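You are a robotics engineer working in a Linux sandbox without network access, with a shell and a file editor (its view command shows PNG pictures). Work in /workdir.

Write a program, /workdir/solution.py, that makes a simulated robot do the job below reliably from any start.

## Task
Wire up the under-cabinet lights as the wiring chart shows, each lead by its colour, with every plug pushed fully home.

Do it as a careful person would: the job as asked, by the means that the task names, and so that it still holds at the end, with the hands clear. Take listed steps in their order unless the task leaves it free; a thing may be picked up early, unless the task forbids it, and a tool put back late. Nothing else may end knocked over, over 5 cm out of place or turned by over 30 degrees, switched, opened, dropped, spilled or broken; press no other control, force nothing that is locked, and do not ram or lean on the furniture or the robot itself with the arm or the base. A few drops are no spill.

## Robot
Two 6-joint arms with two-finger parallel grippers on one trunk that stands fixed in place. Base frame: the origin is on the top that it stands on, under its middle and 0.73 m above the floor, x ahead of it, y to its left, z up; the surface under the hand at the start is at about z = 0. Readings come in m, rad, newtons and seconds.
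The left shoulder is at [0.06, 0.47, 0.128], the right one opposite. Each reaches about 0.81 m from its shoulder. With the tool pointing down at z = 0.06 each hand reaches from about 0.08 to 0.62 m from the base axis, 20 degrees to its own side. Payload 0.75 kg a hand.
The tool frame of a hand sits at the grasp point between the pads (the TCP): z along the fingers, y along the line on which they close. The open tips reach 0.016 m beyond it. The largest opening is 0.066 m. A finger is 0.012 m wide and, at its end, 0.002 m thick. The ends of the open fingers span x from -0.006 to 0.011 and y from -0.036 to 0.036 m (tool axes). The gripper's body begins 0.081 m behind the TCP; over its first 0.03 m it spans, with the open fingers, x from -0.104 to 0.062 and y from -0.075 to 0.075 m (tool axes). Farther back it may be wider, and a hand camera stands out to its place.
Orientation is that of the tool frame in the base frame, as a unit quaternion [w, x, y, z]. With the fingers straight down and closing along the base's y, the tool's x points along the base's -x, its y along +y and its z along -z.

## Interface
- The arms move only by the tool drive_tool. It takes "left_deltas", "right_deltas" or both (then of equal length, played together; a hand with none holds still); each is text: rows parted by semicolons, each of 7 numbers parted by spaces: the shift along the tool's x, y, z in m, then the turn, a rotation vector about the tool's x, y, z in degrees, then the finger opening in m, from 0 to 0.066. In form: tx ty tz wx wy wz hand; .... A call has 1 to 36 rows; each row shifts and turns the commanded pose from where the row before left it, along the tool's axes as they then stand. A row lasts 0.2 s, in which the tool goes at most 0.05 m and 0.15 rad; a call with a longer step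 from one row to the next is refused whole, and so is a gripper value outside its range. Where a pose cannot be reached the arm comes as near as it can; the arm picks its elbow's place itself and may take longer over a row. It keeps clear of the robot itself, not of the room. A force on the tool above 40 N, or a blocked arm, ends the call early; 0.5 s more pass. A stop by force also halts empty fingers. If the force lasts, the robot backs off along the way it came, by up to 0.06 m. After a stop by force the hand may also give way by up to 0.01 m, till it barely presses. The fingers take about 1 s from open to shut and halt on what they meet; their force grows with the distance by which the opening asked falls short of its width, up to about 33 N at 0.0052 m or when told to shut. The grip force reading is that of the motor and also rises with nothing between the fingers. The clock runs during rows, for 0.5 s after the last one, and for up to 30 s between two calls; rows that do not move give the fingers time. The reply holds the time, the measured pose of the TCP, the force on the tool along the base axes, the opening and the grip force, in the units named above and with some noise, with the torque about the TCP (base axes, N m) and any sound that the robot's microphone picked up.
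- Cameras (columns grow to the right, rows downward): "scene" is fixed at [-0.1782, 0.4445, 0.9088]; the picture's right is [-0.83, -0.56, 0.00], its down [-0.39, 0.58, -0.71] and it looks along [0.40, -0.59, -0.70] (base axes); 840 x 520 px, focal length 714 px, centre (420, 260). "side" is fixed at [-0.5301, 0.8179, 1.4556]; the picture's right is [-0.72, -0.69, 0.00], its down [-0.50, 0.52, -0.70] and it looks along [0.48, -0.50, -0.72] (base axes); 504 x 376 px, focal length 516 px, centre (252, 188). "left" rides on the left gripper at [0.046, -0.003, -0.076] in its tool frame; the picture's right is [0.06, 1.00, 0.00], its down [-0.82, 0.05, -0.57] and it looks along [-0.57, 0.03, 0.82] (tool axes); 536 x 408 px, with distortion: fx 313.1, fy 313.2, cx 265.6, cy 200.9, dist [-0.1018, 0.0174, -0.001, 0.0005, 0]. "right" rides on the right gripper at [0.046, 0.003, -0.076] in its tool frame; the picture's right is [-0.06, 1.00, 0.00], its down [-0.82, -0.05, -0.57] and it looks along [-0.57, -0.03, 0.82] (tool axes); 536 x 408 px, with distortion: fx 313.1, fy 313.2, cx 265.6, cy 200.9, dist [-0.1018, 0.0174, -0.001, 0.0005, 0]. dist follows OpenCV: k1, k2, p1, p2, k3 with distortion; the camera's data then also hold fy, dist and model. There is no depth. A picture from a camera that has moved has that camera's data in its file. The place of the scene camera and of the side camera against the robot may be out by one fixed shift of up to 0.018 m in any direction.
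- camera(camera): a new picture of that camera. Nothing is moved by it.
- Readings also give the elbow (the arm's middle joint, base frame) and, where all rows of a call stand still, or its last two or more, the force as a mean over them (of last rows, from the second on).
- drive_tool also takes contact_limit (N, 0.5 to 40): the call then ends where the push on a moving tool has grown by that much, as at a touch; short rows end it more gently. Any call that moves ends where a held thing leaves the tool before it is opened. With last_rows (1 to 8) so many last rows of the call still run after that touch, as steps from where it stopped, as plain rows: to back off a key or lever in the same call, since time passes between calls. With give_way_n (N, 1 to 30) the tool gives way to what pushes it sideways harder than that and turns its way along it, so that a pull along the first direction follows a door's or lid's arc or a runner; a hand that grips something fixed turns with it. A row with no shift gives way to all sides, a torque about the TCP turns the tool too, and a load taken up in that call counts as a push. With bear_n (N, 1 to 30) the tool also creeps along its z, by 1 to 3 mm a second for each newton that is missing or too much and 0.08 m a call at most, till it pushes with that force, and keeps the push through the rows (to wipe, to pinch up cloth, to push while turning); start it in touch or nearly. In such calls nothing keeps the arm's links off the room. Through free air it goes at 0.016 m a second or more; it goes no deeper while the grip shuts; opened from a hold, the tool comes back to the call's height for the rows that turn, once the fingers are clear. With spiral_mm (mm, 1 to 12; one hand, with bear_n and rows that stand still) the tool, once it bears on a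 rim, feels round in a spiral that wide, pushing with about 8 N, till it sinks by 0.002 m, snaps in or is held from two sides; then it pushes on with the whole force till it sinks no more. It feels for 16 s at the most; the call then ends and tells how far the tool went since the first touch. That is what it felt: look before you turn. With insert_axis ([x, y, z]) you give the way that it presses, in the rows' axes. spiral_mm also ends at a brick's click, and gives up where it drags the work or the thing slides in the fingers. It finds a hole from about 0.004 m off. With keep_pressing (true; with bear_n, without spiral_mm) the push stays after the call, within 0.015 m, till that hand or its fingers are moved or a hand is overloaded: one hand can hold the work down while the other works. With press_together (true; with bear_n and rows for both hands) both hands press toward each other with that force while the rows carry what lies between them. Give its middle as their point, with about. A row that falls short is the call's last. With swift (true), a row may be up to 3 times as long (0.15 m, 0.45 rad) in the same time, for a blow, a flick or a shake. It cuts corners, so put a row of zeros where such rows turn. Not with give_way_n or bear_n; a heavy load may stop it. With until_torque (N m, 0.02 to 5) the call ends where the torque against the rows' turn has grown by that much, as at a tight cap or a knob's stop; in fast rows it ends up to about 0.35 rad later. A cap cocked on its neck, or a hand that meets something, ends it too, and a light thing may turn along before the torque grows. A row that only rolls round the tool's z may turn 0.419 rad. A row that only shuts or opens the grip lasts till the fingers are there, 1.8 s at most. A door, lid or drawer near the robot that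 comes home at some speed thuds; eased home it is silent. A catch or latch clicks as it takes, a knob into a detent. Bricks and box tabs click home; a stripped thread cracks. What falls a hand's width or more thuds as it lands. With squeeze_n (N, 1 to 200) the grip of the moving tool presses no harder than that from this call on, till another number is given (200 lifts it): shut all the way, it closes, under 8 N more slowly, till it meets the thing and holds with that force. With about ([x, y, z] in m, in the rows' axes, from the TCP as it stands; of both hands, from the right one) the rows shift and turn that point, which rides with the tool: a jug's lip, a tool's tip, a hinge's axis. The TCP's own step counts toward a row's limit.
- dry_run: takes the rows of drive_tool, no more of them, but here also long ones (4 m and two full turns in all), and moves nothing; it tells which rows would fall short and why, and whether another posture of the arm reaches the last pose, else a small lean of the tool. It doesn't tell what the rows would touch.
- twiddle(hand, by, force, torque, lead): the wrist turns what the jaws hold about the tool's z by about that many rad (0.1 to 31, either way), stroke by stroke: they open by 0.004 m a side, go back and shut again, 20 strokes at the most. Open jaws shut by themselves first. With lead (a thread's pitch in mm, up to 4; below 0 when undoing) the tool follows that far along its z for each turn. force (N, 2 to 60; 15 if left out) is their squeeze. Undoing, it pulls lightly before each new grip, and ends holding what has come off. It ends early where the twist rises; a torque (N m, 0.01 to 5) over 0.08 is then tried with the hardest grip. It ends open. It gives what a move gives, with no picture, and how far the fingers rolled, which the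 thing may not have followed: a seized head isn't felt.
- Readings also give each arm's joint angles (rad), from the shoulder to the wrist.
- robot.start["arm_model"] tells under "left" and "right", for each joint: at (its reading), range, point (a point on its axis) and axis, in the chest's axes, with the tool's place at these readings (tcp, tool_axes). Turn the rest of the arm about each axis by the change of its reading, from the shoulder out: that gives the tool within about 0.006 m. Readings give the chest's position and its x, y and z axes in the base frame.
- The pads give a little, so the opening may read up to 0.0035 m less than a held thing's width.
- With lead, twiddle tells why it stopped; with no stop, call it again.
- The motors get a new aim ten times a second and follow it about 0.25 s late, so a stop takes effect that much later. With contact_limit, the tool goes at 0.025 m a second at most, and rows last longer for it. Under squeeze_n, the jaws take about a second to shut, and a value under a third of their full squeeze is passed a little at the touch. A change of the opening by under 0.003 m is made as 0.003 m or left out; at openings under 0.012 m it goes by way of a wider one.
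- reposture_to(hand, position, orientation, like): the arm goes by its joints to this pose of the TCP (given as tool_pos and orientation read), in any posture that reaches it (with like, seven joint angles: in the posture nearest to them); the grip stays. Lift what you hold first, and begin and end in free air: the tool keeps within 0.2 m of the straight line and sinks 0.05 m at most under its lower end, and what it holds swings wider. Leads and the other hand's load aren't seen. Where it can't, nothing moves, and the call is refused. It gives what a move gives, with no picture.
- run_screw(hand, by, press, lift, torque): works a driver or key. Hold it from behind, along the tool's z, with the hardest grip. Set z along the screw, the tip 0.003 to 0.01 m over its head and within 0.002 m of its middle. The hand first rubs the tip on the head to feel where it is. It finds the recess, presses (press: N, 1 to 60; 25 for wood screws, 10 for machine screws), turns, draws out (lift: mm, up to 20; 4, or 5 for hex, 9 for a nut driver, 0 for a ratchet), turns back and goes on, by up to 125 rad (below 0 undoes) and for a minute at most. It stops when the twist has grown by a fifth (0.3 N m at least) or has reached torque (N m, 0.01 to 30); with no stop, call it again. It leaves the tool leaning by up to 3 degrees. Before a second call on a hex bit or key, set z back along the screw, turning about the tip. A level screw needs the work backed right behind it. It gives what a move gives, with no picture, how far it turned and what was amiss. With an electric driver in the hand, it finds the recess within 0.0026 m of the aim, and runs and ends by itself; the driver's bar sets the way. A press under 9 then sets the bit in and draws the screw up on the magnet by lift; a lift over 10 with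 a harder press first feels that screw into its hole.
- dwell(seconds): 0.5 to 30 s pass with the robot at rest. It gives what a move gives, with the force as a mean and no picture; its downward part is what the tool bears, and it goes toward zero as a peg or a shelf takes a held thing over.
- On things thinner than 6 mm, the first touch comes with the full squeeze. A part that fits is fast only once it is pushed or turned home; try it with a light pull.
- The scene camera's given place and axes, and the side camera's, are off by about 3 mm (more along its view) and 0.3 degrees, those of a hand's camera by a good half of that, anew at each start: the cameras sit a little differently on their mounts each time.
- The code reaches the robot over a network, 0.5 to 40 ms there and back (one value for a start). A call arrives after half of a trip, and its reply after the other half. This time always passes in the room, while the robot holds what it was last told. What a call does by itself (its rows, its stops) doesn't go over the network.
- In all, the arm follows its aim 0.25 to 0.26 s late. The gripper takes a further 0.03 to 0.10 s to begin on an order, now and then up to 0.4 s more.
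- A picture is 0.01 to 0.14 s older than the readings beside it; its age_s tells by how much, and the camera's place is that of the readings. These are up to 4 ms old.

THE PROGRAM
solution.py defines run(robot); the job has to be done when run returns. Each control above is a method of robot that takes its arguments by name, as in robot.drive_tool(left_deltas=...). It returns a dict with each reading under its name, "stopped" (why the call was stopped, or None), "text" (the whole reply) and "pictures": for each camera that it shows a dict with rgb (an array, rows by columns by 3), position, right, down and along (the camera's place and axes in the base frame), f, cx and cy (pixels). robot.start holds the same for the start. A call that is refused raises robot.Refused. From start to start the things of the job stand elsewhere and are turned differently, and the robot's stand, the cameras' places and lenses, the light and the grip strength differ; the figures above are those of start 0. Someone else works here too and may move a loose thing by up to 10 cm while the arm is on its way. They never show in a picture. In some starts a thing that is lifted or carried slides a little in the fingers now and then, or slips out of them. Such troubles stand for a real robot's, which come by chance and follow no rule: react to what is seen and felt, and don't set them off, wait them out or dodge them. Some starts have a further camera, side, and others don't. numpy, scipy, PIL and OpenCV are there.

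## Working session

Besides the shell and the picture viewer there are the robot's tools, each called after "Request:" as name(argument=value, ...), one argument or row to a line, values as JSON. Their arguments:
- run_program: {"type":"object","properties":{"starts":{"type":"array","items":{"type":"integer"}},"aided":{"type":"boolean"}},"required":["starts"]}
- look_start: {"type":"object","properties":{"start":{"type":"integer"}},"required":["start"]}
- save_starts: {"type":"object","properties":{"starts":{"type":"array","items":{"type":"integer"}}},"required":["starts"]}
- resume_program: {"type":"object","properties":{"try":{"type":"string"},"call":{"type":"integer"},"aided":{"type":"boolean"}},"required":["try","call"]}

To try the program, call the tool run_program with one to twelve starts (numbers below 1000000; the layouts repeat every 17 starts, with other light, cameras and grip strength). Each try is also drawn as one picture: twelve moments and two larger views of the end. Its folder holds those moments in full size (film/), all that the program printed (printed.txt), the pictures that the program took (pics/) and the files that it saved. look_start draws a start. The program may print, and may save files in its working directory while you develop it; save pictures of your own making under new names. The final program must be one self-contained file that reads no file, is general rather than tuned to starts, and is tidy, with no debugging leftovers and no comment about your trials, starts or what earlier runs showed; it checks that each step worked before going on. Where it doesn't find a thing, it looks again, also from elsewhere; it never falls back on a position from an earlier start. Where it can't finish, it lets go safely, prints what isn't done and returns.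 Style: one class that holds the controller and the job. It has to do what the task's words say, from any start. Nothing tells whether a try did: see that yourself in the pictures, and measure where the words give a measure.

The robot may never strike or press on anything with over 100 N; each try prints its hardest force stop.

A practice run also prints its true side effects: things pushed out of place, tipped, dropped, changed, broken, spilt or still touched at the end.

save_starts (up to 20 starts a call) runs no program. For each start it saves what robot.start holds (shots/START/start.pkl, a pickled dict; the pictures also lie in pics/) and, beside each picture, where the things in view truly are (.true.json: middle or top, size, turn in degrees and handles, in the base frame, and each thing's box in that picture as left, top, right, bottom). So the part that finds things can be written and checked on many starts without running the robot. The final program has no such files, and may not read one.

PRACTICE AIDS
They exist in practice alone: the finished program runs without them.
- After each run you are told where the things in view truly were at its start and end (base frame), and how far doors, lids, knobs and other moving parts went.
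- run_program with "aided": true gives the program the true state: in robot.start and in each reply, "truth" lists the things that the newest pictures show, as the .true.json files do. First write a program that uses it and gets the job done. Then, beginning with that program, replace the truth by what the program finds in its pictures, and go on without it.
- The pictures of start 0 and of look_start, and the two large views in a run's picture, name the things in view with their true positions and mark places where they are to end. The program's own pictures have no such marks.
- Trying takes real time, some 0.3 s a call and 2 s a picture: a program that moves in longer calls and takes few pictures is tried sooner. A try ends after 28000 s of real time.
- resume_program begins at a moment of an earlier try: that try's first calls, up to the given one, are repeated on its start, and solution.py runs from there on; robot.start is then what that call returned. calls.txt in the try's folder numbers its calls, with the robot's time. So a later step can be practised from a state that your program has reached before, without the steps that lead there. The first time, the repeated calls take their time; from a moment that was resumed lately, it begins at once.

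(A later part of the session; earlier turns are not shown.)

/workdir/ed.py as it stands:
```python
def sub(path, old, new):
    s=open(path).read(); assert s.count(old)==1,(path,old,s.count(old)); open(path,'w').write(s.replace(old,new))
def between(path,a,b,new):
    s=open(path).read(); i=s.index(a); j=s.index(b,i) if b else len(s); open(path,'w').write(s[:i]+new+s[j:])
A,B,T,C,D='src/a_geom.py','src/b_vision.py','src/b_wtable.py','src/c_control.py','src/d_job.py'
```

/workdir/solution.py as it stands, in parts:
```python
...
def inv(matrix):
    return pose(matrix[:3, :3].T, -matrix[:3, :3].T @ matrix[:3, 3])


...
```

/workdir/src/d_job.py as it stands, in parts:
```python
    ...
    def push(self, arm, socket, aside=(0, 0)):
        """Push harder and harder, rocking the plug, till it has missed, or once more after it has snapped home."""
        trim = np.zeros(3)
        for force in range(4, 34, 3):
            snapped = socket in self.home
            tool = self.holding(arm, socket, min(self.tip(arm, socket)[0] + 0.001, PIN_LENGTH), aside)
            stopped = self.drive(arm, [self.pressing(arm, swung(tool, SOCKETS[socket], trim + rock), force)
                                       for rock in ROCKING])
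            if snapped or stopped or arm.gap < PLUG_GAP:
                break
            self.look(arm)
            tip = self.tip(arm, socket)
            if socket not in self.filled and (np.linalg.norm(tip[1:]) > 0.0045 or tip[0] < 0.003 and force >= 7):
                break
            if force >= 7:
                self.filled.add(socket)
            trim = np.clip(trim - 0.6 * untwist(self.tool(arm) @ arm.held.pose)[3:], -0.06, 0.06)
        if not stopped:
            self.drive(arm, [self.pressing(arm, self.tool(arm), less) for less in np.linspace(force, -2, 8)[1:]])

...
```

```bash
cd /workdir; grep -vE "  look " runs/027_start345/log.txt | cut -c1-210 | sed -n 18,75p; grep -n "passed its limit" -B4 runs/026_start345/log.txt | cut -c1-200 | head -20
```

```text
18 DEPTH range light 9.5 sh 1.00 sup 150 home
19   move r to [-36.3 -277.0 95.3] err [-0.1 -0.7 -2.8] F [-6.1  0.9 -0.9] gap 0.0661 sag [6.2 -5.2 -15.7 -5.1 4.2 5.6]
20 DEPTH pantry light 10.0 sh 1.00 sup 150 home
20 PRESS sink light
20 PLAN blue (-17,-93,0) right tilt 25 [-4.0 0.0 13.1] cost 2.0 crowd 0.0 0/0 0/0 0/0 0/0 0/0
21   move r to [-40.0 -93.0 79.9] err [-2.6 -0.7 -3.0] F [-2.9 -1.2  1.6] gap 0.0236 sag [2.0 -6.8 -20.2 3.9 2.2 -3.4]
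22 DEPTH sink light 8.4 sh 1.00 sup 146 SHORT
23   move r to [-26.7 -92.1 56.9] err [2.1 0.9 0.8] F [-5.5 -2.9  1.8] gap 0.0236 sag [2.4 -8.7 -16.4 4.1 2.8 -0.8]
24   move r to [-26.7 -92.1 56.9] err [1.7 0.1 1.9] F [ 5.7  3.6 -3.5] gap 0.0236 sag [2.9 -8.0 -13.6 5.8 1.9 -3.7]
25   move r to [-26.7 -92.1 56.9] err [-0.5 -0.1 -0.6] F [1.1 0.8 3. ] gap 0.0236 sag [4.5 -8.0 -14.0 -1.0 2.2 -0.9]
26 DEPTH sink light 8.1 sh 1.00 sup 146 SHORT
27   move r to [-27.1 -92.5 57.1] err [-0.2 0.2 -0.6] F [ 0.  -0.1  3.1] gap 0.0236 sag [4.6 -8.9 -13.9 -2.7 2.5 1.7]
28 DEPTH sink light 8.0 sh 1.00 sup 146 SHORT
29   move r to [-18.8 -92.7 39.0] err [0.4 -0.8 0.0] F [-6.3 -2.   1.3] gap 0.0236 sag [6.8 -9.6 -11.8 -8.3 -0.6 10.4]
32   push  tip [10.4 -0.2 -0.0] ang [-0.1 -0.2 -0.0] cmd [8.2 1.2 6.8] F [-6.7 -1.7 -2.4] gap 0.0106
34   push  tip [10.1 0.0 -0.3] ang [-0.5 -0.3 0.0] cmd [11.8 -1.0 8.9] F [-13.   -2.7  -0.8] gap 0.0106
36   push  tip [10.3 -0.1 -0.3] ang [-0.0 -0.1 0.2] cmd [14.4 -2.9 10.8] F [-13.7  -2.6  -2.2] gap 0.0106
38   push  tip [10.3 -0.1 -0.3] ang [0.2 0.1 0.0] cmd [17.2 -4.9 12.7] F [-20.   -2.7   0.2] gap 0.0106
40   push  tip [10.4 -0.0 -0.4] ang [0.2 0.3 0.2] cmd [20.1 -6.9 14.7] F [-18.7  -1.5  -3.4] gap 0.0106
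42   push  tip [10.8 -0.2 -0.2] ang [0.0 0.5 -0.1] cmd [22.3 -9.0 16.4] F [-23.2  -2.5   0. ] gap 0.0106
44   push  tip [12.5 -0.1 -0.3] ang [0.1 -1.0 -0.1] cmd [23.3 -10.9 18.8] F [-21.5  -0.9  -3.1] gap 0.0106
46   push  tip [12.8 -0.3 0.1] ang [0.2 -1.4 0.1] cmd [25.0 -12.4 20.4] F [-22.6   0.2  -8.2] gap 0.0106
   call 48 drive_tool {} stopped in row 3 (right hand): the force on the tool passed its limit at 53 N (the readings are from after the stop); the commanded pose is now the measured one ['stopped in row 3 (righ
48   push stopped in row 3 (right hand): the force on the tool passed its limit at 53 N (the readings are from after the stop); the commanded pose is now the measured one tip [9.5 -0.5 0.2] ang [-1.0 -1.3 -0.2]
48 PUSHED sink light False
50   move r to [-33.8 -92.4 75.7] err [3.0 4.9 7.5] F [ 6.7  4.1 -3.1] gap 0.0239 sag [2.8 -4.1 -4.8 -8.4 -0.1 4.6]
51 DEPTH sink light 9.7 sh 1.00 sup 148 home
53   move r to [-59.4 277.0 84.7] err [-1.2 1.1 -2.6] F [ -3.8 -13.5   0.4] gap 0.0654 sag [0.7 -6.2 -7.3 -4.6 3.1 3.5]
54 DEPTH supply out 10.4 sh 0.80 sup 104 home
56   move r to [-42.4 202.0 93.5] err [2.7 -1.2 -2.2] F [ 6.9 10.2 -1.1] gap 0.0654 sag [2.6 -13.1 0.6 -1.5 -3.7 1.1]
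57 DEPTH dimmer in 10.3 sh 0.76 sup 90 home
59   move r to [-42.4 162.0 93.5] err [0.9 0.1 0.1] F [ 7.2 11.3 -0.4] gap 0.0654 sag [1.9 -15.3 3.9 2.4 -6.7 1.3]
60 DEPTH dimmer out 10.0 sh 1.00 sup 148 home
62   move r to [-42.4 100.0 93.5] err [0.3 1.5 2.8] F [ 6.3  8.7 -0.9] gap 0.0654 sag [0.4 -13.5 5.8 4.7 -6.3 -0.9]
63 DEPTH splitter in 9.9 sh 1.00 sup 149 home
65   move r to [-42.4 60.0 93.5] err [-0.4 -0.1 1.3] F [ 5.6  7.3 -1.6] gap 0.0654 sag [0.8 -9.5 2.0 4.2 -1.8 -5.8]
66 DEPTH splitter A 10.3 sh 1.00 sup 148 home
68   move r to [-42.4 20.0 93.5] err [0.1 0.2 1.2] F [ 5.5  6.1 -3. ] gap 0.0654 sag [2.7 -7.1 1.8 -1.8 0.6 0.2]
69 DEPTH splitter B 10.1 sh 1.00 sup 150 home
71   move r to [-42.4 -20.0 93.5] err [-0.7 0.3 1.8] F [ 5.8  6.4 -1.7] gap 0.0654 sag [1.5 -3.9 1.3 -1.5 -0.6 -2.5]
72 DEPTH splitter C 10.2 sh 1.00 sup 148 home
74   move r to [-42.4 -93.0 93.5] err [-0.4 1.0 0.2] F [ 7.6  5.5 -0.7] gap 0.0654 sag [2.3 -2.6 0.4 -8.6 2.2 2.7]
75 DEPTH sink light 9.7 sh 1.00 sup 150 home
77   move r to [-36.3 -185.0 95.3] err [-0.9 0.6 -0.1] F [ 1.8  1.3 -4. ] gap 0.0654 sag [2.6 -2.0 -0.1 -12.8 0.7 9.1]
78 DEPTH range light 9.5 sh 1.00 sup 150 home
80   move r to [-36.3 -277.0 95.3] err [-1.7 1.7 -4.9] F [-6.5  1.3 -0.4] gap 0.0654 sag [1.7 -7.9 -2.7 -16.7 0.3 6.8]
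81 DEPTH pantry light 10.1 sh 1.00 sup 150 home
83   move r to [-59.4 277.0 84.7] err [3.4 0.3 1.0] F [ -4.2 -11.5   0.2] gap 0.0654 sag [1.3 -14.4 6.3 -7.7 -4.7 7.0]
84 DEPTH supply out 10.4 sh 0.91 sup 109 home
86   move r to [-42.4 202.0 93.5] err [2.9 -1.8 -1.7] F [ 7.2 12.2 -0.5] gap 0.0654 sag [3.8 -16.9 6.4 -3.6 -3.9 5.0]
87 DEPTH dimmer in 10.3 sh 0.83 sup 98 home
89   move r to [-42.4 162.0 93.5] err [0.8 -0.0 0.5] F [ 6.8 11.4 -0.4] gap 0.0654 sag [4.0 -17.5 8.0 -1.6 -4.8 5.5]
90 DEPTH dimmer out 10.0 sh 1.00 sup 149 home
92   move r to [-42.4 100.0 93.5] err [0.7 0.1 2.1] F [ 6.   6.7 -2.1] gap 0.0654 sag [2.8 -15.6 8.1 4.3 -5.0 -1.0]
93 DEPTH splitter in 10.1 sh 1.00 sup 150 home
95   move r to [-42.4 60.0 93.5] err [-0.6 -0.3 1.2] F [ 7.1  7.6 -1.6] gap 0.0654 sag [4.7 -11.6 5.3 -1.7 -1.6 2.0]
96 DEPTH splitter A 10.3 sh 1.00 sup 150 home
98   move r to [-42.4 20.0 93.5] err [0.9 -0.0 1.0] F [ 6.1  3.9 -1.5] gap 0.0654 sag [4.9 -9.6 3.3 2.7 3.2 -1.7]
235-213   push  tip [11.5 0.0 -0.2] ang [0.3 -0.4 0.1] cmd [24.8 -11.0 20.2] F [-22.6  -0.8  -2.2] gap 0.0106
236-214   look r 1 sh 0.53 sup 15 sur 0.4 held [-2.7 -0.1 0.7] [0.1 1.6 0.1] sh 0.92 sup 130 tip [9.9 -0.3 -0.4] ang [0.4 1.4 -0.2]
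237-215   push  tip [13.5 -0.2 -0.1] ang [-0.0 -1.4 -0.1] cmd [25.1 -12.8 22.2] F [-22.1   0.6  -2.5] gap 0.0106
238-216   look r 1 sh 0.66 sup 21 sur 0.6 held [-6.2 -0.1 1.8] [0.0 4.4 0.2] sh 0.86 sup 122 tip [9.6 -0.4 -0.2] ang [-0.1 1.4 -0.3]
239:   call 217 drive_tool {} stopped in row 10 (right hand): the force on the tool passed its limit at 49 N (the readings are from after the stop); the commanded pose is now the measured one ['stoppe
240:217   push stopped in row 10 (right hand): the force on the tool passed its limit at 49 N (the readings are from after the stop); the commanded pose is now the measured one tip [11.7 -0.4 -0.1] an
```

```bash
cd /workdir && python3 - <<'E'
import glob,re,numpy as np
res=[]
for f in sorted(glob.glob('runs/*/log.txt')):
    n=int(f.split('/')[1][:3])
    if n<15: continue
    cur=None; last=None
    for l in open(f):
        m=re.search(r'look . \d .* held \[(\S+) ',l)
        if m:
            last=float(m[1])
            if cur is not None: cur.append(last)
        if '  push ' in l and cur is None: cur=[last]
        if 'PUSHED' in l:
            res.append((f.split('/')[1],l.split()[0],l.split()[-1],cur)); cur=None
ok=[r for r in res if r[2]=='True']
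print(len(res),len(ok))
s=np.array([min(r[3])-r[3][0] for r in ok]); print(np.percentile(s,[0,.5,1,2,5,50]).round(1))
print(np.bincount([len(r[3]) for r in ok]))
for r in res:
    if min(r[3])-r[3][0]<-1.5 or r[2]=='False': print(r)
E
```

```text
599 581
[-2.9 -1.9 -1.5 -1.1 -0.6 -0.2]
[  0   0   0 234 192 125  20   8   1   1]
('015_start134', '795', 'False', [0.2, 1.0])
('015_start134', '828', 'False', [0.1, 0.8])
('015_start134', '851', 'False', [-0.3, 0.5])
('015_start151', '549', 'True', [5.9, 5.8, 5.2, 4.6, 4.0])
('015_start185', '896', 'False', [0.5, -0.1])
('015_start185', '1473', 'False', [-0.5, -1.5, -1.0, -1.4, -1.6, -1.8, -2.8, -1.8, -3.0, -2.9, -2.5])
('015_start185', '1506', 'False', [-0.5, -0.1, 0.0, 0.2, 0.3, 0.0, 0.1, -0.4, -0.1, -0.4, -0.8])
('015_start185', '1545', 'False', [2.1, 0.7, 0.7, 0.7, 1.4, 0.4, 0.7, 0.5, 0.5, 0.5, 0.4])
('015_start185', '1582', 'False', [0.6, -0.0, -0.1, -0.0, -0.3, -0.1, -0.0, -0.2, -0.1, -0.1, -0.3])
('015_start185', '2070', 'False', [1.8, 1.4, 1.7, 2.1, 2.1, 1.9, 1.7, 1.5, 1.3, 0.4, -0.1])
('017_start154', '348', 'True', [-0.3, -2.2, -2.3])
('017_start219', '178', 'True', [6.5, 4.6, 3.9, 5.6, 5.8, 6.6, 6.1])
('017_start236', '730', 'True', [6.4, 6.2, 6.6, 5.2, 4.7, 3.5])
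('021_start322', '760', 'False', [0.3, 1.0, 0.7])
('022_start321', '950', 'False', [5.2, 5.6])
('022_start321', '969', 'False', [11.5, 14.0, 14.6])
('022_start321', '984', 'False', [5.7, 3.1])
('022_start321', '1003', 'False', [8.8, 4.5])
('022_start321', '1018', 'False', [9.7, 4.5])
('022_start321', '1035', 'False', [15.2, 13.2])
('022_start321', '1124', 'True', [1.3, -0.4, -0.3])
('022_start330', '1185', 'True', [2.5, 2.4, 1.6, 1.0, 0.8])
('026_start345', '217', 'False', [0.5, 0.5, 0.3, 0.2, -0.0, -0.4, -1.0, -2.7, -6.2])
('027_start345', '48', 'False', [0.7, 0.6, 0.5, 0.4, 0.2, -0.2, -1.3, -3.8, -7.0])
```

```bash
cd /workdir && python3 - <<'E'
from ed import *
sub(D,'''        """Push harder and harder, rocking the plug, till it has missed, or once more after it has snapped home."""
        trim = np.zeros(3)
''','''        """Push harder and harder, rocking the plug, till it misses or slides, or once more after it has snapped."""
        trim, first_held = np.zeros(3), arm.held.pose
''')
sub(D,'''                self.filled.add(socket)
            trim =''','''                self.filled.add(socket)
            if (inv(first_held) @ arm.held.pose)[0, 3] < -0.003:
                break
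            trim =''')
E
grep -n "def push" -A24 src/d_job.py; python3 build.py; awk 'length>120{print FILENAME": "FNR": "length}' solution.py; rm -rf src_v10; cp -r src src_v10; python3 build.py dev/faults.py
```

```text
390:    def push(self, arm, socket, aside=(0, 0)):
391-        """Push harder and harder, rocking the plug, till it misses or slides, or once more after it has snapped."""
392-        trim, first_held = np.zeros(3), arm.held.pose
393-        for force in range(4, 34, 3):
394-            snapped = socket in self.home
395-            tool = self.holding(arm, socket, min(self.tip(arm, socket)[0] + 0.001, PIN_LENGTH), aside)
396-            stopped = self.drive(arm, [self.pressing(arm, swung(tool, SOCKETS[socket], trim + rock), force)
397-                                       for rock in ROCKING])
398-            if snapped or stopped or arm.gap < PLUG_GAP:
399-                break
400-            self.look(arm)
401-            tip = self.tip(arm, socket)
402-            if socket not in self.filled and (np.linalg.norm(tip[1:]) > 0.0045 or tip[0] < 0.003 and force >= 7):
403-                break
404-            if force >= 7:
405-                self.filled.add(socket)
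406-            if (inv(first_held) @ arm.held.pose)[0, 3] < -0.003:
407-                break
408-            trim = np.clip(trim - 0.6 * untwist(self.tool(arm) @ arm.held.pose)[3:], -0.06, 0.06)
409-        if not stopped:
410-            self.drive(arm, [self.pressing(arm, self.tool(arm), less) for less in np.linspace(force, -2, 8)[1:]])
411-
412-    def plug_in(self, arm, socket):
413-        """Try the held plug in its socket, a little to the sides too, till its pin goes in."""
414-        for aside in 0.0012 * np.array([(0, 0), (0, 0), (0, 1), (0, -1), (1, 0), (-1, 0)]):
```

Request:
run_program(
  starts=[345,333,360,363,366,369,372,375],
  aided=true,
)

```text
start 345: the program ran to its end; ended at 2128 s after 1493 calls; force stops 1, the hardest at 40 N; side effects: none; picture: runs/028_start345/film.png
truly, at the start (base frame, m): black lead middle [0.274, -0.059, 0.003]; black plug middle [0.349, -0.088, 0.006], turned -130.0 degrees; black plug middle [0.316, -0.128, 0.006], turned -130.0 degrees; white lead middle [0.303, 0.092, 0.003]; white plug middle [0.381, 0.115, 0.006], turned -92.0 degrees; white plug middle [0.379, 0.063, 0.006], turned -92.0 degrees; red lead middle [0.278, -0.453, 0.002]; red plug middle [0.386, -0.42, 0.006], turned -86.0 degrees; red plug middle [0.389, -0.472, 0.006], turned -86.0 degrees; blue lead middle [0.269, -0.163, 0.002]; blue plug middle [0.379, -0.186, 0.006], turned -115.0 degrees; blue plug middle [0.357, -0.233, 0.006], turned -115.0 degrees; yellow lead middle [0.301, -0.321, 0.002]; yellow plug middle [0.406, -0.279, 0.006], turned -81.0 degrees; yellow plug middle [0.413, -0.33, 0.006], turned -81.0 degrees; hot water header middle [0.409, 0.527, 0.026], turned -90.0 degrees
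truly, at the end (base frame, m): black lead middle [0.368, 0.004, 0.014]; black plug middle [0.441, 0.045, 0.026], turned -90.0 degrees; black plug middle [0.441, -0.03, 0.026], turned -90.0 degrees; white lead middle [0.365, -0.101, 0.017]; white plug middle [0.441, -0.07, 0.026], turned -90.0 degrees; white plug middle [0.441, -0.132, 0.026], turned -90.0 degrees; red lead middle [0.352, -0.295, 0.011]; red plug middle [0.441, -0.172, 0.026], turned -89.0 degrees; red plug middle [0.441, -0.417, 0.026], turned -91.0 degrees; blue lead middle [0.351, -0.257, 0.015]; blue plug middle [0.441, -0.325, 0.026], turned -91.0 degrees; blue plug middle [0.441, -0.212, 0.026], turned -90.0 degrees; yellow lead middle [0.37, -0.377, 0.017]; yellow plug middle [0.441, -0.252, 0.026], turned 176.0 degrees; yellow plug middle [0.441, -0.509, 0.026], turned 157.0 degrees; blue handled valve middle [0.314, 0.3, 0.03], turned -102.0 degrees
Trouble: the held thing has left the tool
Trouble: the yellow plug is not under the hand
Trouble: the held thing has left the tool
Trouble: the lead has slipped out of the fingers
Trouble: the fingers hold more than the black plug
Trouble: the fingers hold more than the yellow plug

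start 333: the program ran to its end; ended at 1263 s after 916 calls; force stops 0; side effects: none; picture: runs/028_start333/film.png
truly, at the start (base frame, m): black lead middle [0.24, -0.087, 0.003]; black plug middle [0.319, -0.105, 0.006], turned -122.0 degrees; black plug middle [0.292, -0.149, 0.006], turned -122.0 degrees; white lead middle [0.259, 0.029, 0.003]; white plug middle [0.34, 0.025, 0.006], turned -111.0 degrees; white plug middle [0.321, -0.024, 0.006], turned -111.0 degrees; red lead middle [0.297, -0.57, 0.002]; red plug middle [0.377, -0.491, 0.006], turned -59.0 degrees; red plug middle [0.404, -0.535, 0.006], turned -59.0 degrees; blue lead middle [0.328, -0.156, 0.002]; blue plug middle [0.402, -0.065, 0.006], turned -78.0 degrees; blue plug middle [0.413, -0.116, 0.006], turned -78.0 degrees; yellow lead middle [0.189, -0.324, 0.002]; yellow plug middle [0.297, -0.294, 0.006], turned -88.0 degrees; yellow plug middle [0.299, -0.346, 0.006], turned -88.0 degrees; hot water header middle [0.409, 0.527, 0.026], turned -90.0 degrees
truly, at the end (base frame, m): black lead middle [0.366, 0.008, 0.015]; black plug middle [0.441, -0.03, 0.026], turned -90.0 degrees; white lead middle [0.368, -0.097, 0.015]; white plug middle [0.441, -0.07, 0.027], turned -90.0 degrees; white plug middle [0.441, -0.132, 0.026], turned -90.0 degrees; red lead middle [0.352, -0.294, 0.011]; red plug middle [0.441, -0.172, 0.026], turned -89.0 degrees; red plug middle [0.441, -0.417, 0.026], turned -90.0 degrees; blue lead middle [0.341, -0.294, 0.013]; blue plug middle [0.441, -0.212, 0.026], turned -90.0 degrees; blue plug middle [0.441, -0.325, 0.026], turned -90.0 degrees; yellow lead middle [0.355, -0.377, 0.015]; yellow plug middle [0.441, -0.509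, 0.027], turned 89.0 degrees; yellow plug middle [0.441, -0.252, 0.026], turned 90.0 degrees; blue handled valve middle [0.314, 0.3, 0.03], turned -102.0 degrees; blue handled valve middle [0.239, 0.298, 0.03], turned -82.0 degrees
Trouble: the lead has slipped out of the fingers
Trouble: the held thing has left the tool
Trouble: the fingers hold more than the yellow plug
Trouble: the lead has slipped out of the fingers

start 360: the program ran to its end; ended at 1230 s after 931 calls; force stops 0; side effects: none; picture: runs/028_start360/film.png
truly, at the start (base frame, m): black lead middle [0.325, 0.019, 0.003]; black plug middle [0.401, 0.045, 0.006], turned -89.0 degrees; black plug middle [0.402, -0.007, 0.006], turned -89.0 degrees; white lead middle [0.347, 0.133, 0.003]; white plug middle [0.426, 0.146, 0.006], turned -99.0 degrees; white plug middle [0.418, 0.094, 0.006], turned -99.0 degrees; red lead middle [0.295, -0.458, 0.002]; red plug middle [0.405, -0.438, 0.006], turned -93.0 degrees; red plug middle [0.403, -0.49, 0.006], turned -93.0 degrees; blue lead middle [0.279, -0.25, 0.002]; blue plug middle [0.355, -0.167, 0.006], turned -56.0 degrees; blue plug middle [0.384, -0.21, 0.006], turned -56.0 degrees; yellow lead middle [0.287, -0.351, 0.002]; yellow plug middle [0.371, -0.276, 0.006], turned -61.0 degrees; yellow plug middle [0.396, -0.321, 0.006], turned -61.0 degrees; copper hammer arrester middle [0.465, 0.349, 0.05], turned -90.0 degrees
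truly, at the end (base frame, m): black lead middle [0.366, 0.057, 0.016]; black plug middle [0.441, 0.095, 0.026], turned -90.0 degrees; black plug middle [0.441, 0.02, 0.026], turned -90.0 degrees; white lead middle [0.365, -0.051, 0.017]; white plug middle [0.441, -0.02, 0.026], turned -90.0 degrees; white plug middle [0.441, -0.082, 0.026], turned -90.0 degrees; red lead middle [0.352, -0.243, 0.011]; red plug middle [0.441, -0.122, 0.026], turned -89.0 degrees; red plug middle [0.441, -0.367, 0.026], turned -91.0 degrees; blue lead middle [0.334, -0.22, 0.012]; blue plug middle [0.441, -0.162, 0.026], turned -90.0 degrees; blue plug middle [0.441, -0.275, 0.026], turned -90.0 degrees; yellow lead middle [0.356, -0.328, 0.012]; yellow plug middle [0.441, -0.202, 0.026], turned -89.0 degrees; yellow plug middle [0.441, -0.459, 0.026], turned -90.0 degrees; blue handled valve middle [0.314, 0.35, 0.03], turned -102.0 degrees
Trouble: the held thing has left the tool
Trouble: the red plug is not under the hand
Trouble: the held thing has left the tool
Trouble: the held thing has left the tool

start 363: the program ran to its end; ended at 1508 s after 1109 calls; force stops 8, the hardest at 61 N; side effects: none; picture: runs/028_start363/film.png
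truly, at the start (base frame, m): black lead middle [0.312, -0.049, 0.003]; black plug middle [0.392, -0.035, 0.006], turned -98.0 degrees; black plug middle [0.384, -0.086, 0.006], turned -98.0 degrees; white lead middle [0.299, 0.047, 0.003]; white plug middle [0.364, 0.095, 0.006], turned -73.0 degrees; white plug middle [0.38, 0.045, 0.006], turned -73.0 degrees; red lead middle [0.218, -0.34, 0.003]; red plug middle [0.328, -0.37, 0.006], turned -117.0 degrees; red plug middle [0.3, -0.415, 0.006], turned -117.0 degrees; blue lead middle [0.273, -0.12, 0.002]; blue plug middle [0.384, -0.136, 0.006], turned -112.0 degrees; blue plug middle [0.365, -0.185, 0.006], turned -112.0 degrees; yellow lead middle [0.21, -0.263, 0.003]; yellow plug middle [0.317, -0.225, 0.006], turned -82.0 degrees; yellow plug middle [0.321, -0.276, 0.006], turned -84.0 degrees; copper hammer arrester middle [0.465, 0.349, 0.05], turned -90.0 degrees
truly, at the end (base frame, m): black lead middle [0.382, 0.024, 0.035]; black plug middle [0.441, 0.095, 0.026], turned -90.0 degrees; black plug middle [0.441, 0.02, 0.026], turned -90.0 degrees; white lead middle [0.368, -0.048, 0.014]; white plug middle [0.441, -0.02, 0.026], turned -90.0 degrees; white plug middle [0.441, -0.082, 0.026], turned -90.0 degrees; red lead middle [0.352, -0.244, 0.011]; red plug middle [0.441, -0.122, 0.026], turned -90.0 degrees; red plug middle [0.441, -0.367, 0.026], turned -90.0 degrees; blue lead middle [0.335, -0.226, 0.012]; blue plug middle [0.441, -0.162, 0.026], turned -90.0 degrees; blue plug middle [0.441, -0.275, 0.026], turned -90.0 degrees; yellow lead middle [0.356, -0.331, 0.012]; yellow plug middle [0.441, -0.202, 0.026], turned -90.0 degrees; yellow plug middle [0.441, -0.459, 0.026], turned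 -91.0 degrees; blue handled valve middle [0.314, 0.35, 0.03], turned -102.0 degrees
Trouble: the red plug is not under the hand
Trouble: the held thing has left the tool
Trouble: the lead has slipped out of the fingers
Trouble: the white lead has caught on something
Trouble: stopped in row 3 (right hand): the force on the tool passed its limit at 59 N (the readings are from after the stop); the commanded pose is now the measured one
Trouble: stopped in row 2 (right hand): the force on the tool passed its limit at 50 N (the readings are from after the stop); the commanded pose is now the measured one
Trouble: stopped in row 3 (right hand): the force on the tool passed its limit at 57 N (the readings are from after the stop); the commanded pose is now the measured one
Trouble: stopped in row 3 (right hand): the force on the tool passed its limit at 57 N (the readings are from after the stop); the commanded pose is now the measured one
Trouble: stopped in row 3 (right hand): the force on the tool passed its limit at 51 N (the readings are from after the stop); the commanded pose is now the measured one
Trouble: stopped in row 3 (right hand): the force on the tool passed its limit at 55 N (the readings are from after the stop); the commanded pose is now the measured one
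Trouble: stopped in row 3 (right hand): the force on the tool passed its limit at 61 N (the readings are from after the stop); the commanded pose is now the measured one
Trouble: stopped in row 3 (right hand): the force on the tool passed its limit at 47 N (the readings are from after the stop); the commanded pose is now the measured one
Trouble: the white plug is not under the hand

start 366: the program ran to its end; ended at 1721 s after 1261 calls; force stops 0; side effects: none; picture: runs/028_start366/film.png
truly, at the start (base frame, m): black lead middle [0.35, -0.084, 0.003]; black plug middle [0.426, -0.058, 0.006], turned -90.0 degrees; black plug middle [0.426, -0.11, 0.006], turned -90.0 degrees; white lead middle [0.281, 0.033, 0.003]; white plug middle [0.353, 0.071, 0.006], turned -81.0 degrees; white plug middle [0.361, 0.019, 0.006], turned -81.0 degrees; red lead middle [0.322, -0.391, 0.002]; red plug middle [0.428, -0.431, 0.006], turned -116.0 degrees; red plug middle [0.398, -0.471, 0.006], turned -126.0 degrees; blue lead middle [0.268, -0.235, 0.002]; blue plug middle [0.337, -0.146, 0.006], turned -51.0 degrees; blue plug middle [0.369, -0.186, 0.006], turned -51.0 degrees; yellow lead middle [0.283, -0.317, 0.003]; yellow plug middle [0.386, -0.282, 0.006], turned -81.0 degrees; yellow plug middle [0.396, -0.315, 0.006], turned -82.0 degrees; hot water header middle [0.409, 0.527, 0.026], turned -90.0 degrees
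truly, at the end (base frame, m): black lead middle [0.366, 0.008, 0.016]; black plug middle [0.441, 0.045, 0.026], turned -90.0 degrees; black plug middle [0.441, -0.03, 0.026], turned -90.0 degrees; white lead middle [0.365, -0.101, 0.016]; white plug middle [0.441, -0.07, 0.026], turned -90.0 degrees; white plug middle [0.441, -0.132, 0.026], turned -90.0 degrees; red lead middle [0.352, -0.295, 0.011]; red plug middle [0.441, -0.172, 0.026], turned -90.0 degrees; red plug middle [0.441, -0.417, 0.026], turned -91.0 degrees; blue lead middle [0.334, -0.27, 0.013]; blue plug middle [0.441, -0.212, 0.026], turned -90.0 degrees; blue plug middle [0.441, -0.325, 0.026], turned -90.0 degrees; yellow lead middle [0.357, -0.379, 0.012]; yellow plug middle [0.441, -0.252, 0.026], turned -90.0 degrees; yellow plug middle [0.441, -0.509, 0.026], turned -91.0 degrees; blue handled valve middle [0.389, 0.298, 0.03], turned -86.0 degrees
Trouble: the lead has slipped out of the fingers
Trouble: the held thing has left the tool
Trouble: the held thing has left the tool
Trouble: the yellow plug is not under the hand

start 369: the program ran to its end; ended at 1443 s after 1094 calls; force stops 0; side effects: none; picture: runs/028_start369/film.png
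truly, at the start (base frame, m): black lead middle [0.313, -0.069, 0.003]; black plug middle [0.369, -0.01, 0.006], turned -62.0 degrees; black plug middle [0.393, -0.056, 0.006], turned -61.0 degrees; white lead middle [0.28, 0.062, 0.003]; white plug middle [0.354, 0.095, 0.006], turned -85.0 degrees; white plug middle [0.359, 0.043, 0.006], turned -85.0 degrees; red lead middle [0.296, -0.423, 0.002]; red plug middle [0.409, -0.449, 0.006], turned -117.0 degrees; red plug middle [0.38, -0.493, 0.006], turned -111.0 degrees; blue lead middle [0.278, -0.254, 0.002]; blue plug middle [0.353, -0.17, 0.006], turned -55.0 degrees; blue plug middle [0.383, -0.213, 0.006], turned -55.0 degrees; yellow lead middle [0.263, -0.397, 0.003]; yellow plug middle [0.367, -0.353, 0.006], turned -81.0 degrees; yellow plug middle [0.376, -0.406, 0.006], turned -81.0 degrees; hot water header middle [0.409, 0.527, 0.026], turned -90.0 degrees
truly, at the end (base frame, m): black lead middle [0.366, 0.009, 0.016]; black plug middle [0.441, 0.045, 0.026], turned -90.0 degrees; black plug middle [0.441, -0.03, 0.026], turned -90.0 degrees; white lead middle [0.366, -0.103, 0.015]; white plug middle [0.441, -0.07, 0.026], turned -90.0 degrees; white plug middle [0.441, -0.132, 0.026], turned -90.0 degrees; red lead middle [0.352, -0.294, 0.011]; red plug middle [0.441, -0.172, 0.026], turned -90.0 degrees; red plug middle [0.441, -0.417, 0.026], turned -91.0 degrees; blue lead middle [0.334, -0.27, 0.012]; blue plug middle [0.441, -0.212, 0.026], turned -90.0 degrees; blue plug middle [0.441, -0.325, 0.026], turned -90.0 degrees; yellow lead middle [0.355, -0.381, 0.013]; yellow plug middle [0.441, -0.252, 0.026], turned -90.0 degrees; yellow plug middle [0.441, -0.509, 0.026], turned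 -91.0 degrees; blue handled valve middle [0.314, 0.3, 0.03], turned -102.0 degrees
Trouble: the held thing has left the tool
Trouble: the red plug is not under the hand
Trouble: the held thing has left the tool
Trouble: the lead has slipped out of the fingers
Trouble: the fingers have missed the white plug

start 372: the program ran to its end; ended at 1570 s after 1207 calls; force stops 0; side effects: none; picture: runs/028_start372/film.png
truly, at the start (base frame, m): black lead middle [0.318, -0.082, 0.003]; black plug middle [0.399, -0.08, 0.006], turned -108.0 degrees; black plug middle [0.384, -0.13, 0.006], turned -107.0 degrees; white lead middle [0.214, -0.01, 0.003]; white plug middle [0.281, 0.035, 0.006], turned -75.0 degrees; white plug middle [0.294, -0.015, 0.006], turned -75.0 degrees; red lead middle [0.321, -0.416, 0.003]; red plug middle [0.429, -0.441, 0.006], turned -119.0 degrees; red plug middle [0.408, -0.491, 0.006], turned -115.0 degrees; blue lead middle [0.325, -0.135, 0.003]; blue plug middle [0.428, -0.179, 0.006], turned -127.0 degrees; blue plug middle [0.397, -0.221, 0.006], turned -127.0 degrees; yellow lead middle [0.268, -0.399, 0.005]; yellow plug middle [0.353, -0.323, 0.006], turned -60.0 degrees; yellow plug middle [0.376, -0.373, 0.006], turned -63.0 degrees; hot water header middle [0.409, 0.527, 0.026], turned -90.0 degrees
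truly, at the end (base frame, m): black lead middle [0.377, -0.005, 0.049]; black plug middle [0.441, -0.03, 0.026], turned 90.0 degrees; black plug middle [0.441, 0.045, 0.026], turned 90.0 degrees; white lead middle [0.369, -0.095, 0.015]; white plug middle [0.441, -0.07, 0.026], turned -90.0 degrees; white plug middle [0.441, -0.132, 0.026], turned -90.0 degrees; red lead middle [0.353, -0.294, 0.012]; red plug middle [0.441, -0.172, 0.026], turned -51.0 degrees; red plug middle [0.441, -0.417, 0.026], turned -91.0 degrees; blue lead middle [0.335, -0.273, 0.012]; blue plug middle [0.441, -0.212, 0.026], turned -90.0 degrees; blue plug middle [0.441, -0.325, 0.026], turned -90.0 degrees; yellow lead middle [0.356, -0.377, 0.013]; yellow plug middle [0.441, -0.252, 0.026], turned -90.0 degrees; yellow plug middle [0.441, -0.509, 0.026], turned -90.0 degrees; blue handled valve middle [0.389, 0.298, 0.03], turned -86.0 degrees
Trouble: the held thing has left the tool
Trouble: the lead has slipped out of the fingers
Trouble: the black plug is not under the hand
Trouble: the held thing has left the tool

start 375: the program ran to its end; ended at 1306 s after 964 calls; force stops 0; side effects: none; picture: runs/028_start375/film.png
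truly, at the start (base frame, m): black lead middle [0.25, -0.155, 0.003]; black plug middle [0.298, -0.09, 0.006], turned -55.0 degrees; black plug middle [0.328, -0.133, 0.006], turned -55.0 degrees; white lead middle [0.301, 0.067, 0.003]; white plug middle [0.381, 0.06, 0.006], turned -114.0 degrees; white plug middle [0.36, 0.012, 0.006], turned -114.0 degrees; red lead middle [0.285, -0.456, 0.002]; red plug middle [0.389, -0.412, 0.006], turned -80.0 degrees; red plug middle [0.398, -0.463, 0.006], turned -80.0 degrees; blue lead middle [0.309, -0.111, 0.005]; blue plug middle [0.418, -0.083, 0.006], turned -93.0 degrees; blue plug middle [0.415, -0.135, 0.006], turned -93.0 degrees; yellow lead middle [0.215, -0.306, 0.002]; yellow plug middle [0.326, -0.325, 0.006], turned -113.0 degrees; yellow plug middle [0.305, -0.373, 0.006], turned -113.0 degrees; hot water header middle [0.409, 0.527, 0.026], turned -90.0 degrees
truly, at the end (base frame, m): black lead middle [0.367, 0.006, 0.013]; black plug middle [0.441, 0.045, 0.026], turned -89.0 degrees; black plug middle [0.441, -0.03, 0.026], turned -90.0 degrees; white lead middle [0.365, -0.102, 0.017]; white plug middle [0.441, -0.07, 0.026], turned -90.0 degrees; white plug middle [0.441, -0.132, 0.026], turned -90.0 degrees; red lead middle [0.352, -0.294, 0.011]; red plug middle [0.441, -0.172, 0.026], turned -90.0 degrees; red plug middle [0.441, -0.417, 0.026], turned -91.0 degrees; blue lead middle [0.335, -0.272, 0.013]; blue plug middle [0.441, -0.212, 0.026], turned -90.0 degrees; blue plug middle [0.441, -0.325, 0.026], turned -90.0 degrees; yellow lead middle [0.356, -0.38, 0.015]; yellow plug middle [0.441, -0.509, 0.026], turned 89.0 degrees; yellow plug middle [0.441, -0.252, 0.026], turned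 90.0 degrees; blue handled valve middle [0.314, 0.3, 0.03], turned -102.0 degrees
Trouble: the held thing has left the tool
Trouble: the held thing has left the tool
Trouble: the black plug is not under the hand
Trouble: the lead has slipped out of the fingers
```

```bash
cd /workdir; n=$(grep -n "has caught" runs/028_start363/log.txt | head -1 | cut -d: -f1); sed -n "$((n-32)),$((n+60))p" runs/028_start363/log.txt | grep -v "  look " | cut -c1-175; grep -E "^END" runs/028_*/log.txt; grep -n "passed its limit" -B5 runs/028_start345/log.txt | cut -c1-170 | head -8
```

```text
743 DEPTH splitter in 9.0 sh 1.00 sup 143 home
744   move r to [-190.0 180.0 180.0] err [0.4 1.6 2.2] F [ -7.  -13.3  -5.3] gap 0.0655 sag [-5.6 -25.7 7.2 -2.2 -10.2 -3.5]
745 SURVEY whi(-138,247,75)0.72
745 CHOOSE white (-138,247,75) dimmer out
746   move r to [-146.2 229.7 108.3] err [1.9 -1.6 -0.2] F [ -6.9 -12.5  -0.3] gap 0.0655 sag [-4.4 -26.4 8.6 1.6 -13.0 -5.4]
747 PLAN white (-139,246,78) right tilt 25 [-1.0 0.0 13.1] cost 1.7 crowd 0.6 8/1 15/1 5/0 22/1 5/0
748   move r to [-143.2 226.4 59.9] err [0.5 -3.6 0.7] F [-3.8 -7.7  0.6] gap 0.0396 sag [-3.0 -18.6 -0.4 3.8 -5.8 -5.4]
749   lying (-139,244,77) z 9.2 [-0.8 -0.3 2.6] [0.3 2.0 -0.9] sh 0.97 sup 140 | [-0.8 -0.3 2.6] [0.3 2.0 -0.9] sh 0.97 sup 140 | [-1.5 -0.3 3.2] [0.3 2.6 -0.9] sh 0.99 sup 14
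749 PLAN white (-139,244,77) right tilt 25 [-1.0 0.0 13.1] cost 1.7 crowd 0.6 8/1 15/1 5/0 22/1 5/0
750   move r to [-140.8 236.6 40.9] err [-0.1 -1.3 -2.6] F [ -4.5 -10.4   0.1] gap 0.0235 sag [-2.6 -19.5 -3.7 4.2 -4.0 -2.4]
751   lying (-139,245,77) z 8.5 [0.5 0.0 -0.7] [0.3 -1.3 0.1] sh 0.99 sup 139
752   move r to [-139.1 244.2 21.6] err [0.5 -0.2 -0.2] F [-3.5 -8.1  2.6] gap 0.0235 sag [-2.2 -20.3 -2.3 5.2 -5.7 -5.1]
754   move r to [-140.4 230.1 53.3] err [4.3 -1.6 -3.5] F [ 6.6  9.  -3.5] gap 0.0113 sag [2.3 -24.2 -2.6 5.6 -2.1 -6.7]
756   haul [-132.3 226.4 68.9] lag [9.4 -38.6 -6.6 5.0 0.1 -2.4] F [ 3.4  2.2 -5.5] gap 0.0120
757   haul [-131.0 223.2 67.7] lag [7.3 -38.2 -0.3 4.6 -3.5 1.1] F [ 8.5 11.4 -2.7] gap 0.0120
758   haul [-124.4 217.4 70.8] lag [-1.2 -32.6 -1.0 6.4 -2.8 -8.9] F [ 7.7 11.  -1.5] gap 0.0118
759   haul [-119.1 211.5 69.7] lag [-2.1 -7.4 0.8 -3.8 -9.1 5.0] F [-2.7 -6.2  0.5] gap 0.0118
760   haul [-109.1 208.4 70.9] lag [-3.6 -7.3 3.1 2.2 -4.7 -0.8] F [-1.4 -3.   2.4] gap 0.0118
761   haul [-104.0 201.4 69.4] lag [-4.8 -5.3 1.6 -4.3 -2.4 4.9] F [-1.1 -3.5  0.2] gap 0.0120
762   haul [-94.6 197.9 70.4] lag [-6.7 -14.5 5.1 -4.2 -10.0 2.5] F [-4.5 -8.7  0. ] gap 0.0120
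763   haul [-89.3 191.5 70.2] lag [-8.6 -10.3 5.7 -4.2 -2.0 2.0] F [-1.  -1.9 -0.1] gap 0.0120
764   haul [-83.8 186.4 71.3] lag [-12.6 -8.3 1.2 -2.1 0.1 5.6] F [0.1 1.7 0.9] gap 0.0120
765   haul [-79.8 183.4 68.7] lag [-21.4 -8.8 -6.2 -0.8 12.9 0.8] F [-2.6 -2.  -2.5] gap 0.0125
766   haul [-77.3 181.8 70.4] lag [-34.9 -6.5 -2.6 -8.5 19.7 9.5] F [-2.   2.7 -3.5] gap 0.0125
767   haul [-74.6 180.2 69.2] lag [-53.1 -7.4 -3.9 -14.7 32.7 12.3] F [-0.8  7.4 -4.3] gap 0.0125
768   haul [-90.8 184.8 68.3] lag [-20.3 -30.1 3.1 -1.7 2.9 -0.4] F [ 7.  16.  -2.6] gap 0.0125
768 SNAG
768 TROUBLE in wire_one the white lead has caught on something
770   haul [-96.9 186.2 68.9] lag [-17.1 -34.2 -0.9 -0.2 10.8 3.0] F [ 6.5 13.3 -8.3] gap 0.0125
771   haul [-95.4 185.7 68.1] lag [-20.8 -35.5 9.2 -1.6 2.9 9.0] F [ 8.3 18.7 -4.3] gap 0.0125
772   haul [-97.2 180.7 68.7] lag [-33.4 -44.3 18.7 -0.0 17.5 9.9] F [15.1 30.6 -7.2] gap 0.0125
773   haul [-95.6 185.6 70.2] lag [-12.0 -6.2 -4.4 -4.6 14.9 13.0] F [ 0.8  1.3 -4.6] gap 0.0125
773 SNAG
774   move r to [-95.7 185.4 35.4] err [-4.1 -0.3 4.4] F [3.2 4.8 3.7] gap 0.0125 sag [-5.8 -21.0 6.0 1.0 7.3 4.8]
775   move r to [-95.7 185.4 23.4] err [-2.4 0.2 0.6] F [2.  5.2 3.7] gap 0.0125 sag [-5.8 -21.0 6.0 1.0 7.3 4.8]
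777   move r to [-112.5 173.4 60.9] err [6.7 -3.1 0.0] F [15.1 24.1 -6.2] gap 0.0245 sag [1.6 -21.8 6.5 4.7 9.1 8.2]
   call 778 drive_tool {} stopped in row 3 (right hand): the force on the tool passed its limit at 59 N (the readings are from after the stop); the commanded pose is now the m
778 TROUBLE in follow stopped in row 3 (right hand): the force on the tool passed its limit at 59 N (the readings are from after the stop); the commanded pose is now the measu
   call 780 drive_tool {} stopped in row 2 (right hand): the force on the tool passed its limit at 50 N (the readings are from after the stop); the commanded pose is now the m
780 TROUBLE in follow stopped in row 2 (right hand): the force on the tool passed its limit at 50 N (the readings are from after the stop); the commanded pose is now the measu
   call 782 drive_tool {} stopped in row 3 (right hand): the force on the tool passed its limit at 57 N (the readings are from after the stop); the commanded pose is now the m
782 TROUBLE in follow stopped in row 3 (right hand): the force on the tool passed its limit at 57 N (the readings are from after the stop); the commanded pose is now the measu
   call 784 drive_tool {} stopped in row 3 (right hand): the force on the tool passed its limit at 57 N (the readings are from after the stop); the commanded pose is now the m
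784 TROUBLE in follow stopped in row 3 (right hand): the force on the tool passed its limit at 57 N (the readings are from after the stop); the commanded pose is now the measu
   call 786 drive_tool {} stopped in row 3 (right hand): the force on the tool passed its limit at 51 N (the readings are from after the stop); the commanded pose is now the m
786 TROUBLE in follow stopped in row 3 (right hand): the force on the tool passed its limit at 51 N (the readings are from after the stop); the commanded pose is now the measu
   call 788 drive_tool {} stopped in row 3 (right hand): the force on the tool passed its limit at 55 N (the readings are from after the stop); the commanded pose is now the m
788 TROUBLE in follow stopped in row 3 (right hand): the force on the tool passed its limit at 55 N (the readings are from after the stop); the commanded pose is now the measu
   call 790 drive_tool {} stopped in row 3 (right hand): the force on the tool passed its limit at 61 N (the readings are from after the stop); the commanded pose is now the m
790 TROUBLE in follow stopped in row 3 (right hand): the force on the tool passed its limit at 61 N (the readings are from after the stop); the commanded pose is now the measu
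   call 792 drive_tool {} stopped in row 3 (right hand): the force on the tool passed its limit at 47 N (the readings are from after the stop); the commanded pose is now the m
792 TROUBLE in follow stopped in row 3 (right hand): the force on the tool passed its limit at 47 N (the readings are from after the stop); the commanded pose is now the measu
794   move r to [-130.6 -236.4 301.0] err [-5.1 0.9 -2.1] F [-4.5 -0.2 -5.3] gap 0.0660 sag [10.6 -12.8 -2.5 -4.3 18.1 14.3]
795 RESYNC
796   move l to [-140.6 602.9 301.0] err [0.8 -0.0 1.2] F [0.  0.5 2.9] gap 0.0660 sag [0.4 -7.9 -1.0 5.2 0.9 0.6]
797   move l to [-42.4 277.0 93.5] err [-0.5 0.4 -3.5] F [-4.8  7.7  0.7] gap 0.0660 sag [-0.6 -10.8 -3.4 8.4 2.2 0.2]
798 DEPTH supply out 12.6 sh 0.19 sup 26 EMPTY
799   move l to [-140.5 602.9 301.0] err [-2.8 -0.9 6.5] F [-0.5 -0.9 -5.1] gap 0.0660 sag [0.4 -3.1 3.1 2.7 -3.0 3.4]
800   move r to [-130.6 -236.4 301.0] err [-2.8 1.2 -1.1] F [-4.4 -1.5 -5.4] gap 0.0660 sag [4.7 -15.1 -2.8 -1.7 9.1 9.2]
801   move r to [-42.4 202.0 93.5] err [-4.4 -1.8 -4.4] F [ -6.  -13.1  -1.4] gap 0.0660 sag [2.9 -13.6 -11.8 -5.9 6.8 4.4]
802 DEPTH dimmer in 6.6 sh 0.49 sup 43 home
803   move r to [-42.4 100.0 93.5] err [-0.8 -0.6 -2.7] F [ 6.5 10.5 -0.5] gap 0.0660 sag [0.2 -17.9 -10.6 -0.0 1.2 1.2]
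804 DEPTH splitter in 9.2 sh 1.00 sup 144 home
805   move r to [-42.4 60.0 93.5] err [-0.7 0.8 0.8] F [ 6.2  8.8 -0.6] gap 0.0660 sag [-0.3 -19.0 -6.0 -4.5 -4.5 2.5]
806 DEPTH splitter A 9.8 sh 1.00 sup 150 home
807   move r to [-42.4 20.0 93.5] err [1.1 -0.7 1.4] F [ 6.1  7.7 -1.3] gap 0.0660 sag [1.5 -17.3 -6.1 -4.3 -3.6 4.2]
808 DEPTH splitter B 9.8 sh 1.00 sup 150 home
809   move r to [-42.4 -20.0 93.5] err [-0.8 -0.6 1.6] F [ 7.4  6.8 -1.5] gap 0.0660 sag [2.5 -12.2 -9.9 -7.0 -0.6 5.9]
810 DEPTH splitter C 9.9 sh 0.88 sup 128 home
811   move r to [-42.4 -93.0 93.5] err [0.3 0.4 1.3] F [ 6.3  5.8 -1.4] gap 0.0660 sag [4.2 -9.8 -10.4 -11.8 2.4 10.2]
812 DEPTH sink light 10.0 sh 1.00 sup 146 home
813   move r to [-36.3 -185.0 95.3] err [-0.4 -0.5 0.2] F [ 7.6  2.8 -2.1] gap 0.0660 sag [2.0 -8.2 -12.4 -4.0 3.3 2.2]
814 DEPTH range light 10.3 sh 1.00 sup 150 home
815   move r to [-36.3 -277.0 95.3] err [-0.7 0.4 1.0] F [ 7.3  1.2 -0.1] gap 0.0660 sag [1.2 -5.6 -13.1 -3.4 1.8 0.4]
816 DEPTH pantry light 9.7 sh 1.00 sup 150 home
817   move r to [-190.0 180.0 180.0] err [-2.0 0.3 -4.4] F [ -4.9 -13.2  -4.9] gap 0.0660 sag [-2.2 -6.8 -19.8 -0.4 5.4 -3.4]
819   move r to [-209.0 271.5 169.1] err [1.2 0.6 -3.7] F [ -5.2 -13.1  -3. ] gap 0.0660 sag [-1.4 -15.8 -10.8 0.2 -2.3 -1.9]
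runs/028_start333/log.txt:END 10 10 calls 916 clock 1262.8 cpu 208
runs/028_start345/log.txt:END 10 10 calls 1493 clock 2127.5 cpu 379
runs/028_start360/log.txt:END 10 10 calls 931 clock 1229.7 cpu 153
runs/028_start363/log.txt:END 10 10 calls 1109 clock 1508.0 cpu 186
runs/028_start366/log.txt:END 10 10 calls 1261 clock 1721.4 cpu 271
runs/028_start369/log.txt:END 10 10 calls 1094 clock 1442.6 cpu 170
runs/028_start372/log.txt:END 10 10 calls 1207 clock 1570.3 cpu 185
runs/028_start375/log.txt:END 10 10 calls 964 clock 1306.4 cpu 197
473-451   move r to [-363.5 -65.7 20.5] err [0.7 1.0 0.6] F [-0.1  0.7  3.8] gap 0.0300 sag [0.2 -17.6 0.8 -2.5 -1.9 1.9]
474-452   move r to [-363.5 -65.7 19.0] err [-0.3 1.0 0.3] F [0.1 0.3 4.3] gap 0.0300 sag [0.2 -17.6 0.8 -2.5 -1.9 1.9]
475-453   move r to [-363.5 -65.7 17.5] err [-0.2 1.0 0.5] F [-0.3  0.   4.7] gap 0.0300 sag [0.2 -17.6 0.8 -2.5 -1.9 1.9]
476-454   move r to [-363.5 -65.7 16.0] err [-0.0 1.2 1.4] F [-1.1 -0.8  8. ] gap 0.0300 sag [0.2 -17.6 0.8 -2.5 -1.9 1.9]
477-455   move r to [-363.5 -65.7 14.5] err [-0.1 1.2 2.1] F [-0.7 -2.1 11.9] gap 0.0300 sag [0.2 -17.6 0.8 -2.5 -1.9 1.9]
478:   call 456 drive_tool {} stopped in row 1 (right hand): the force on the tool passed its limit at 40 N (the readings are from after the stop); the commanded pose is 
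```

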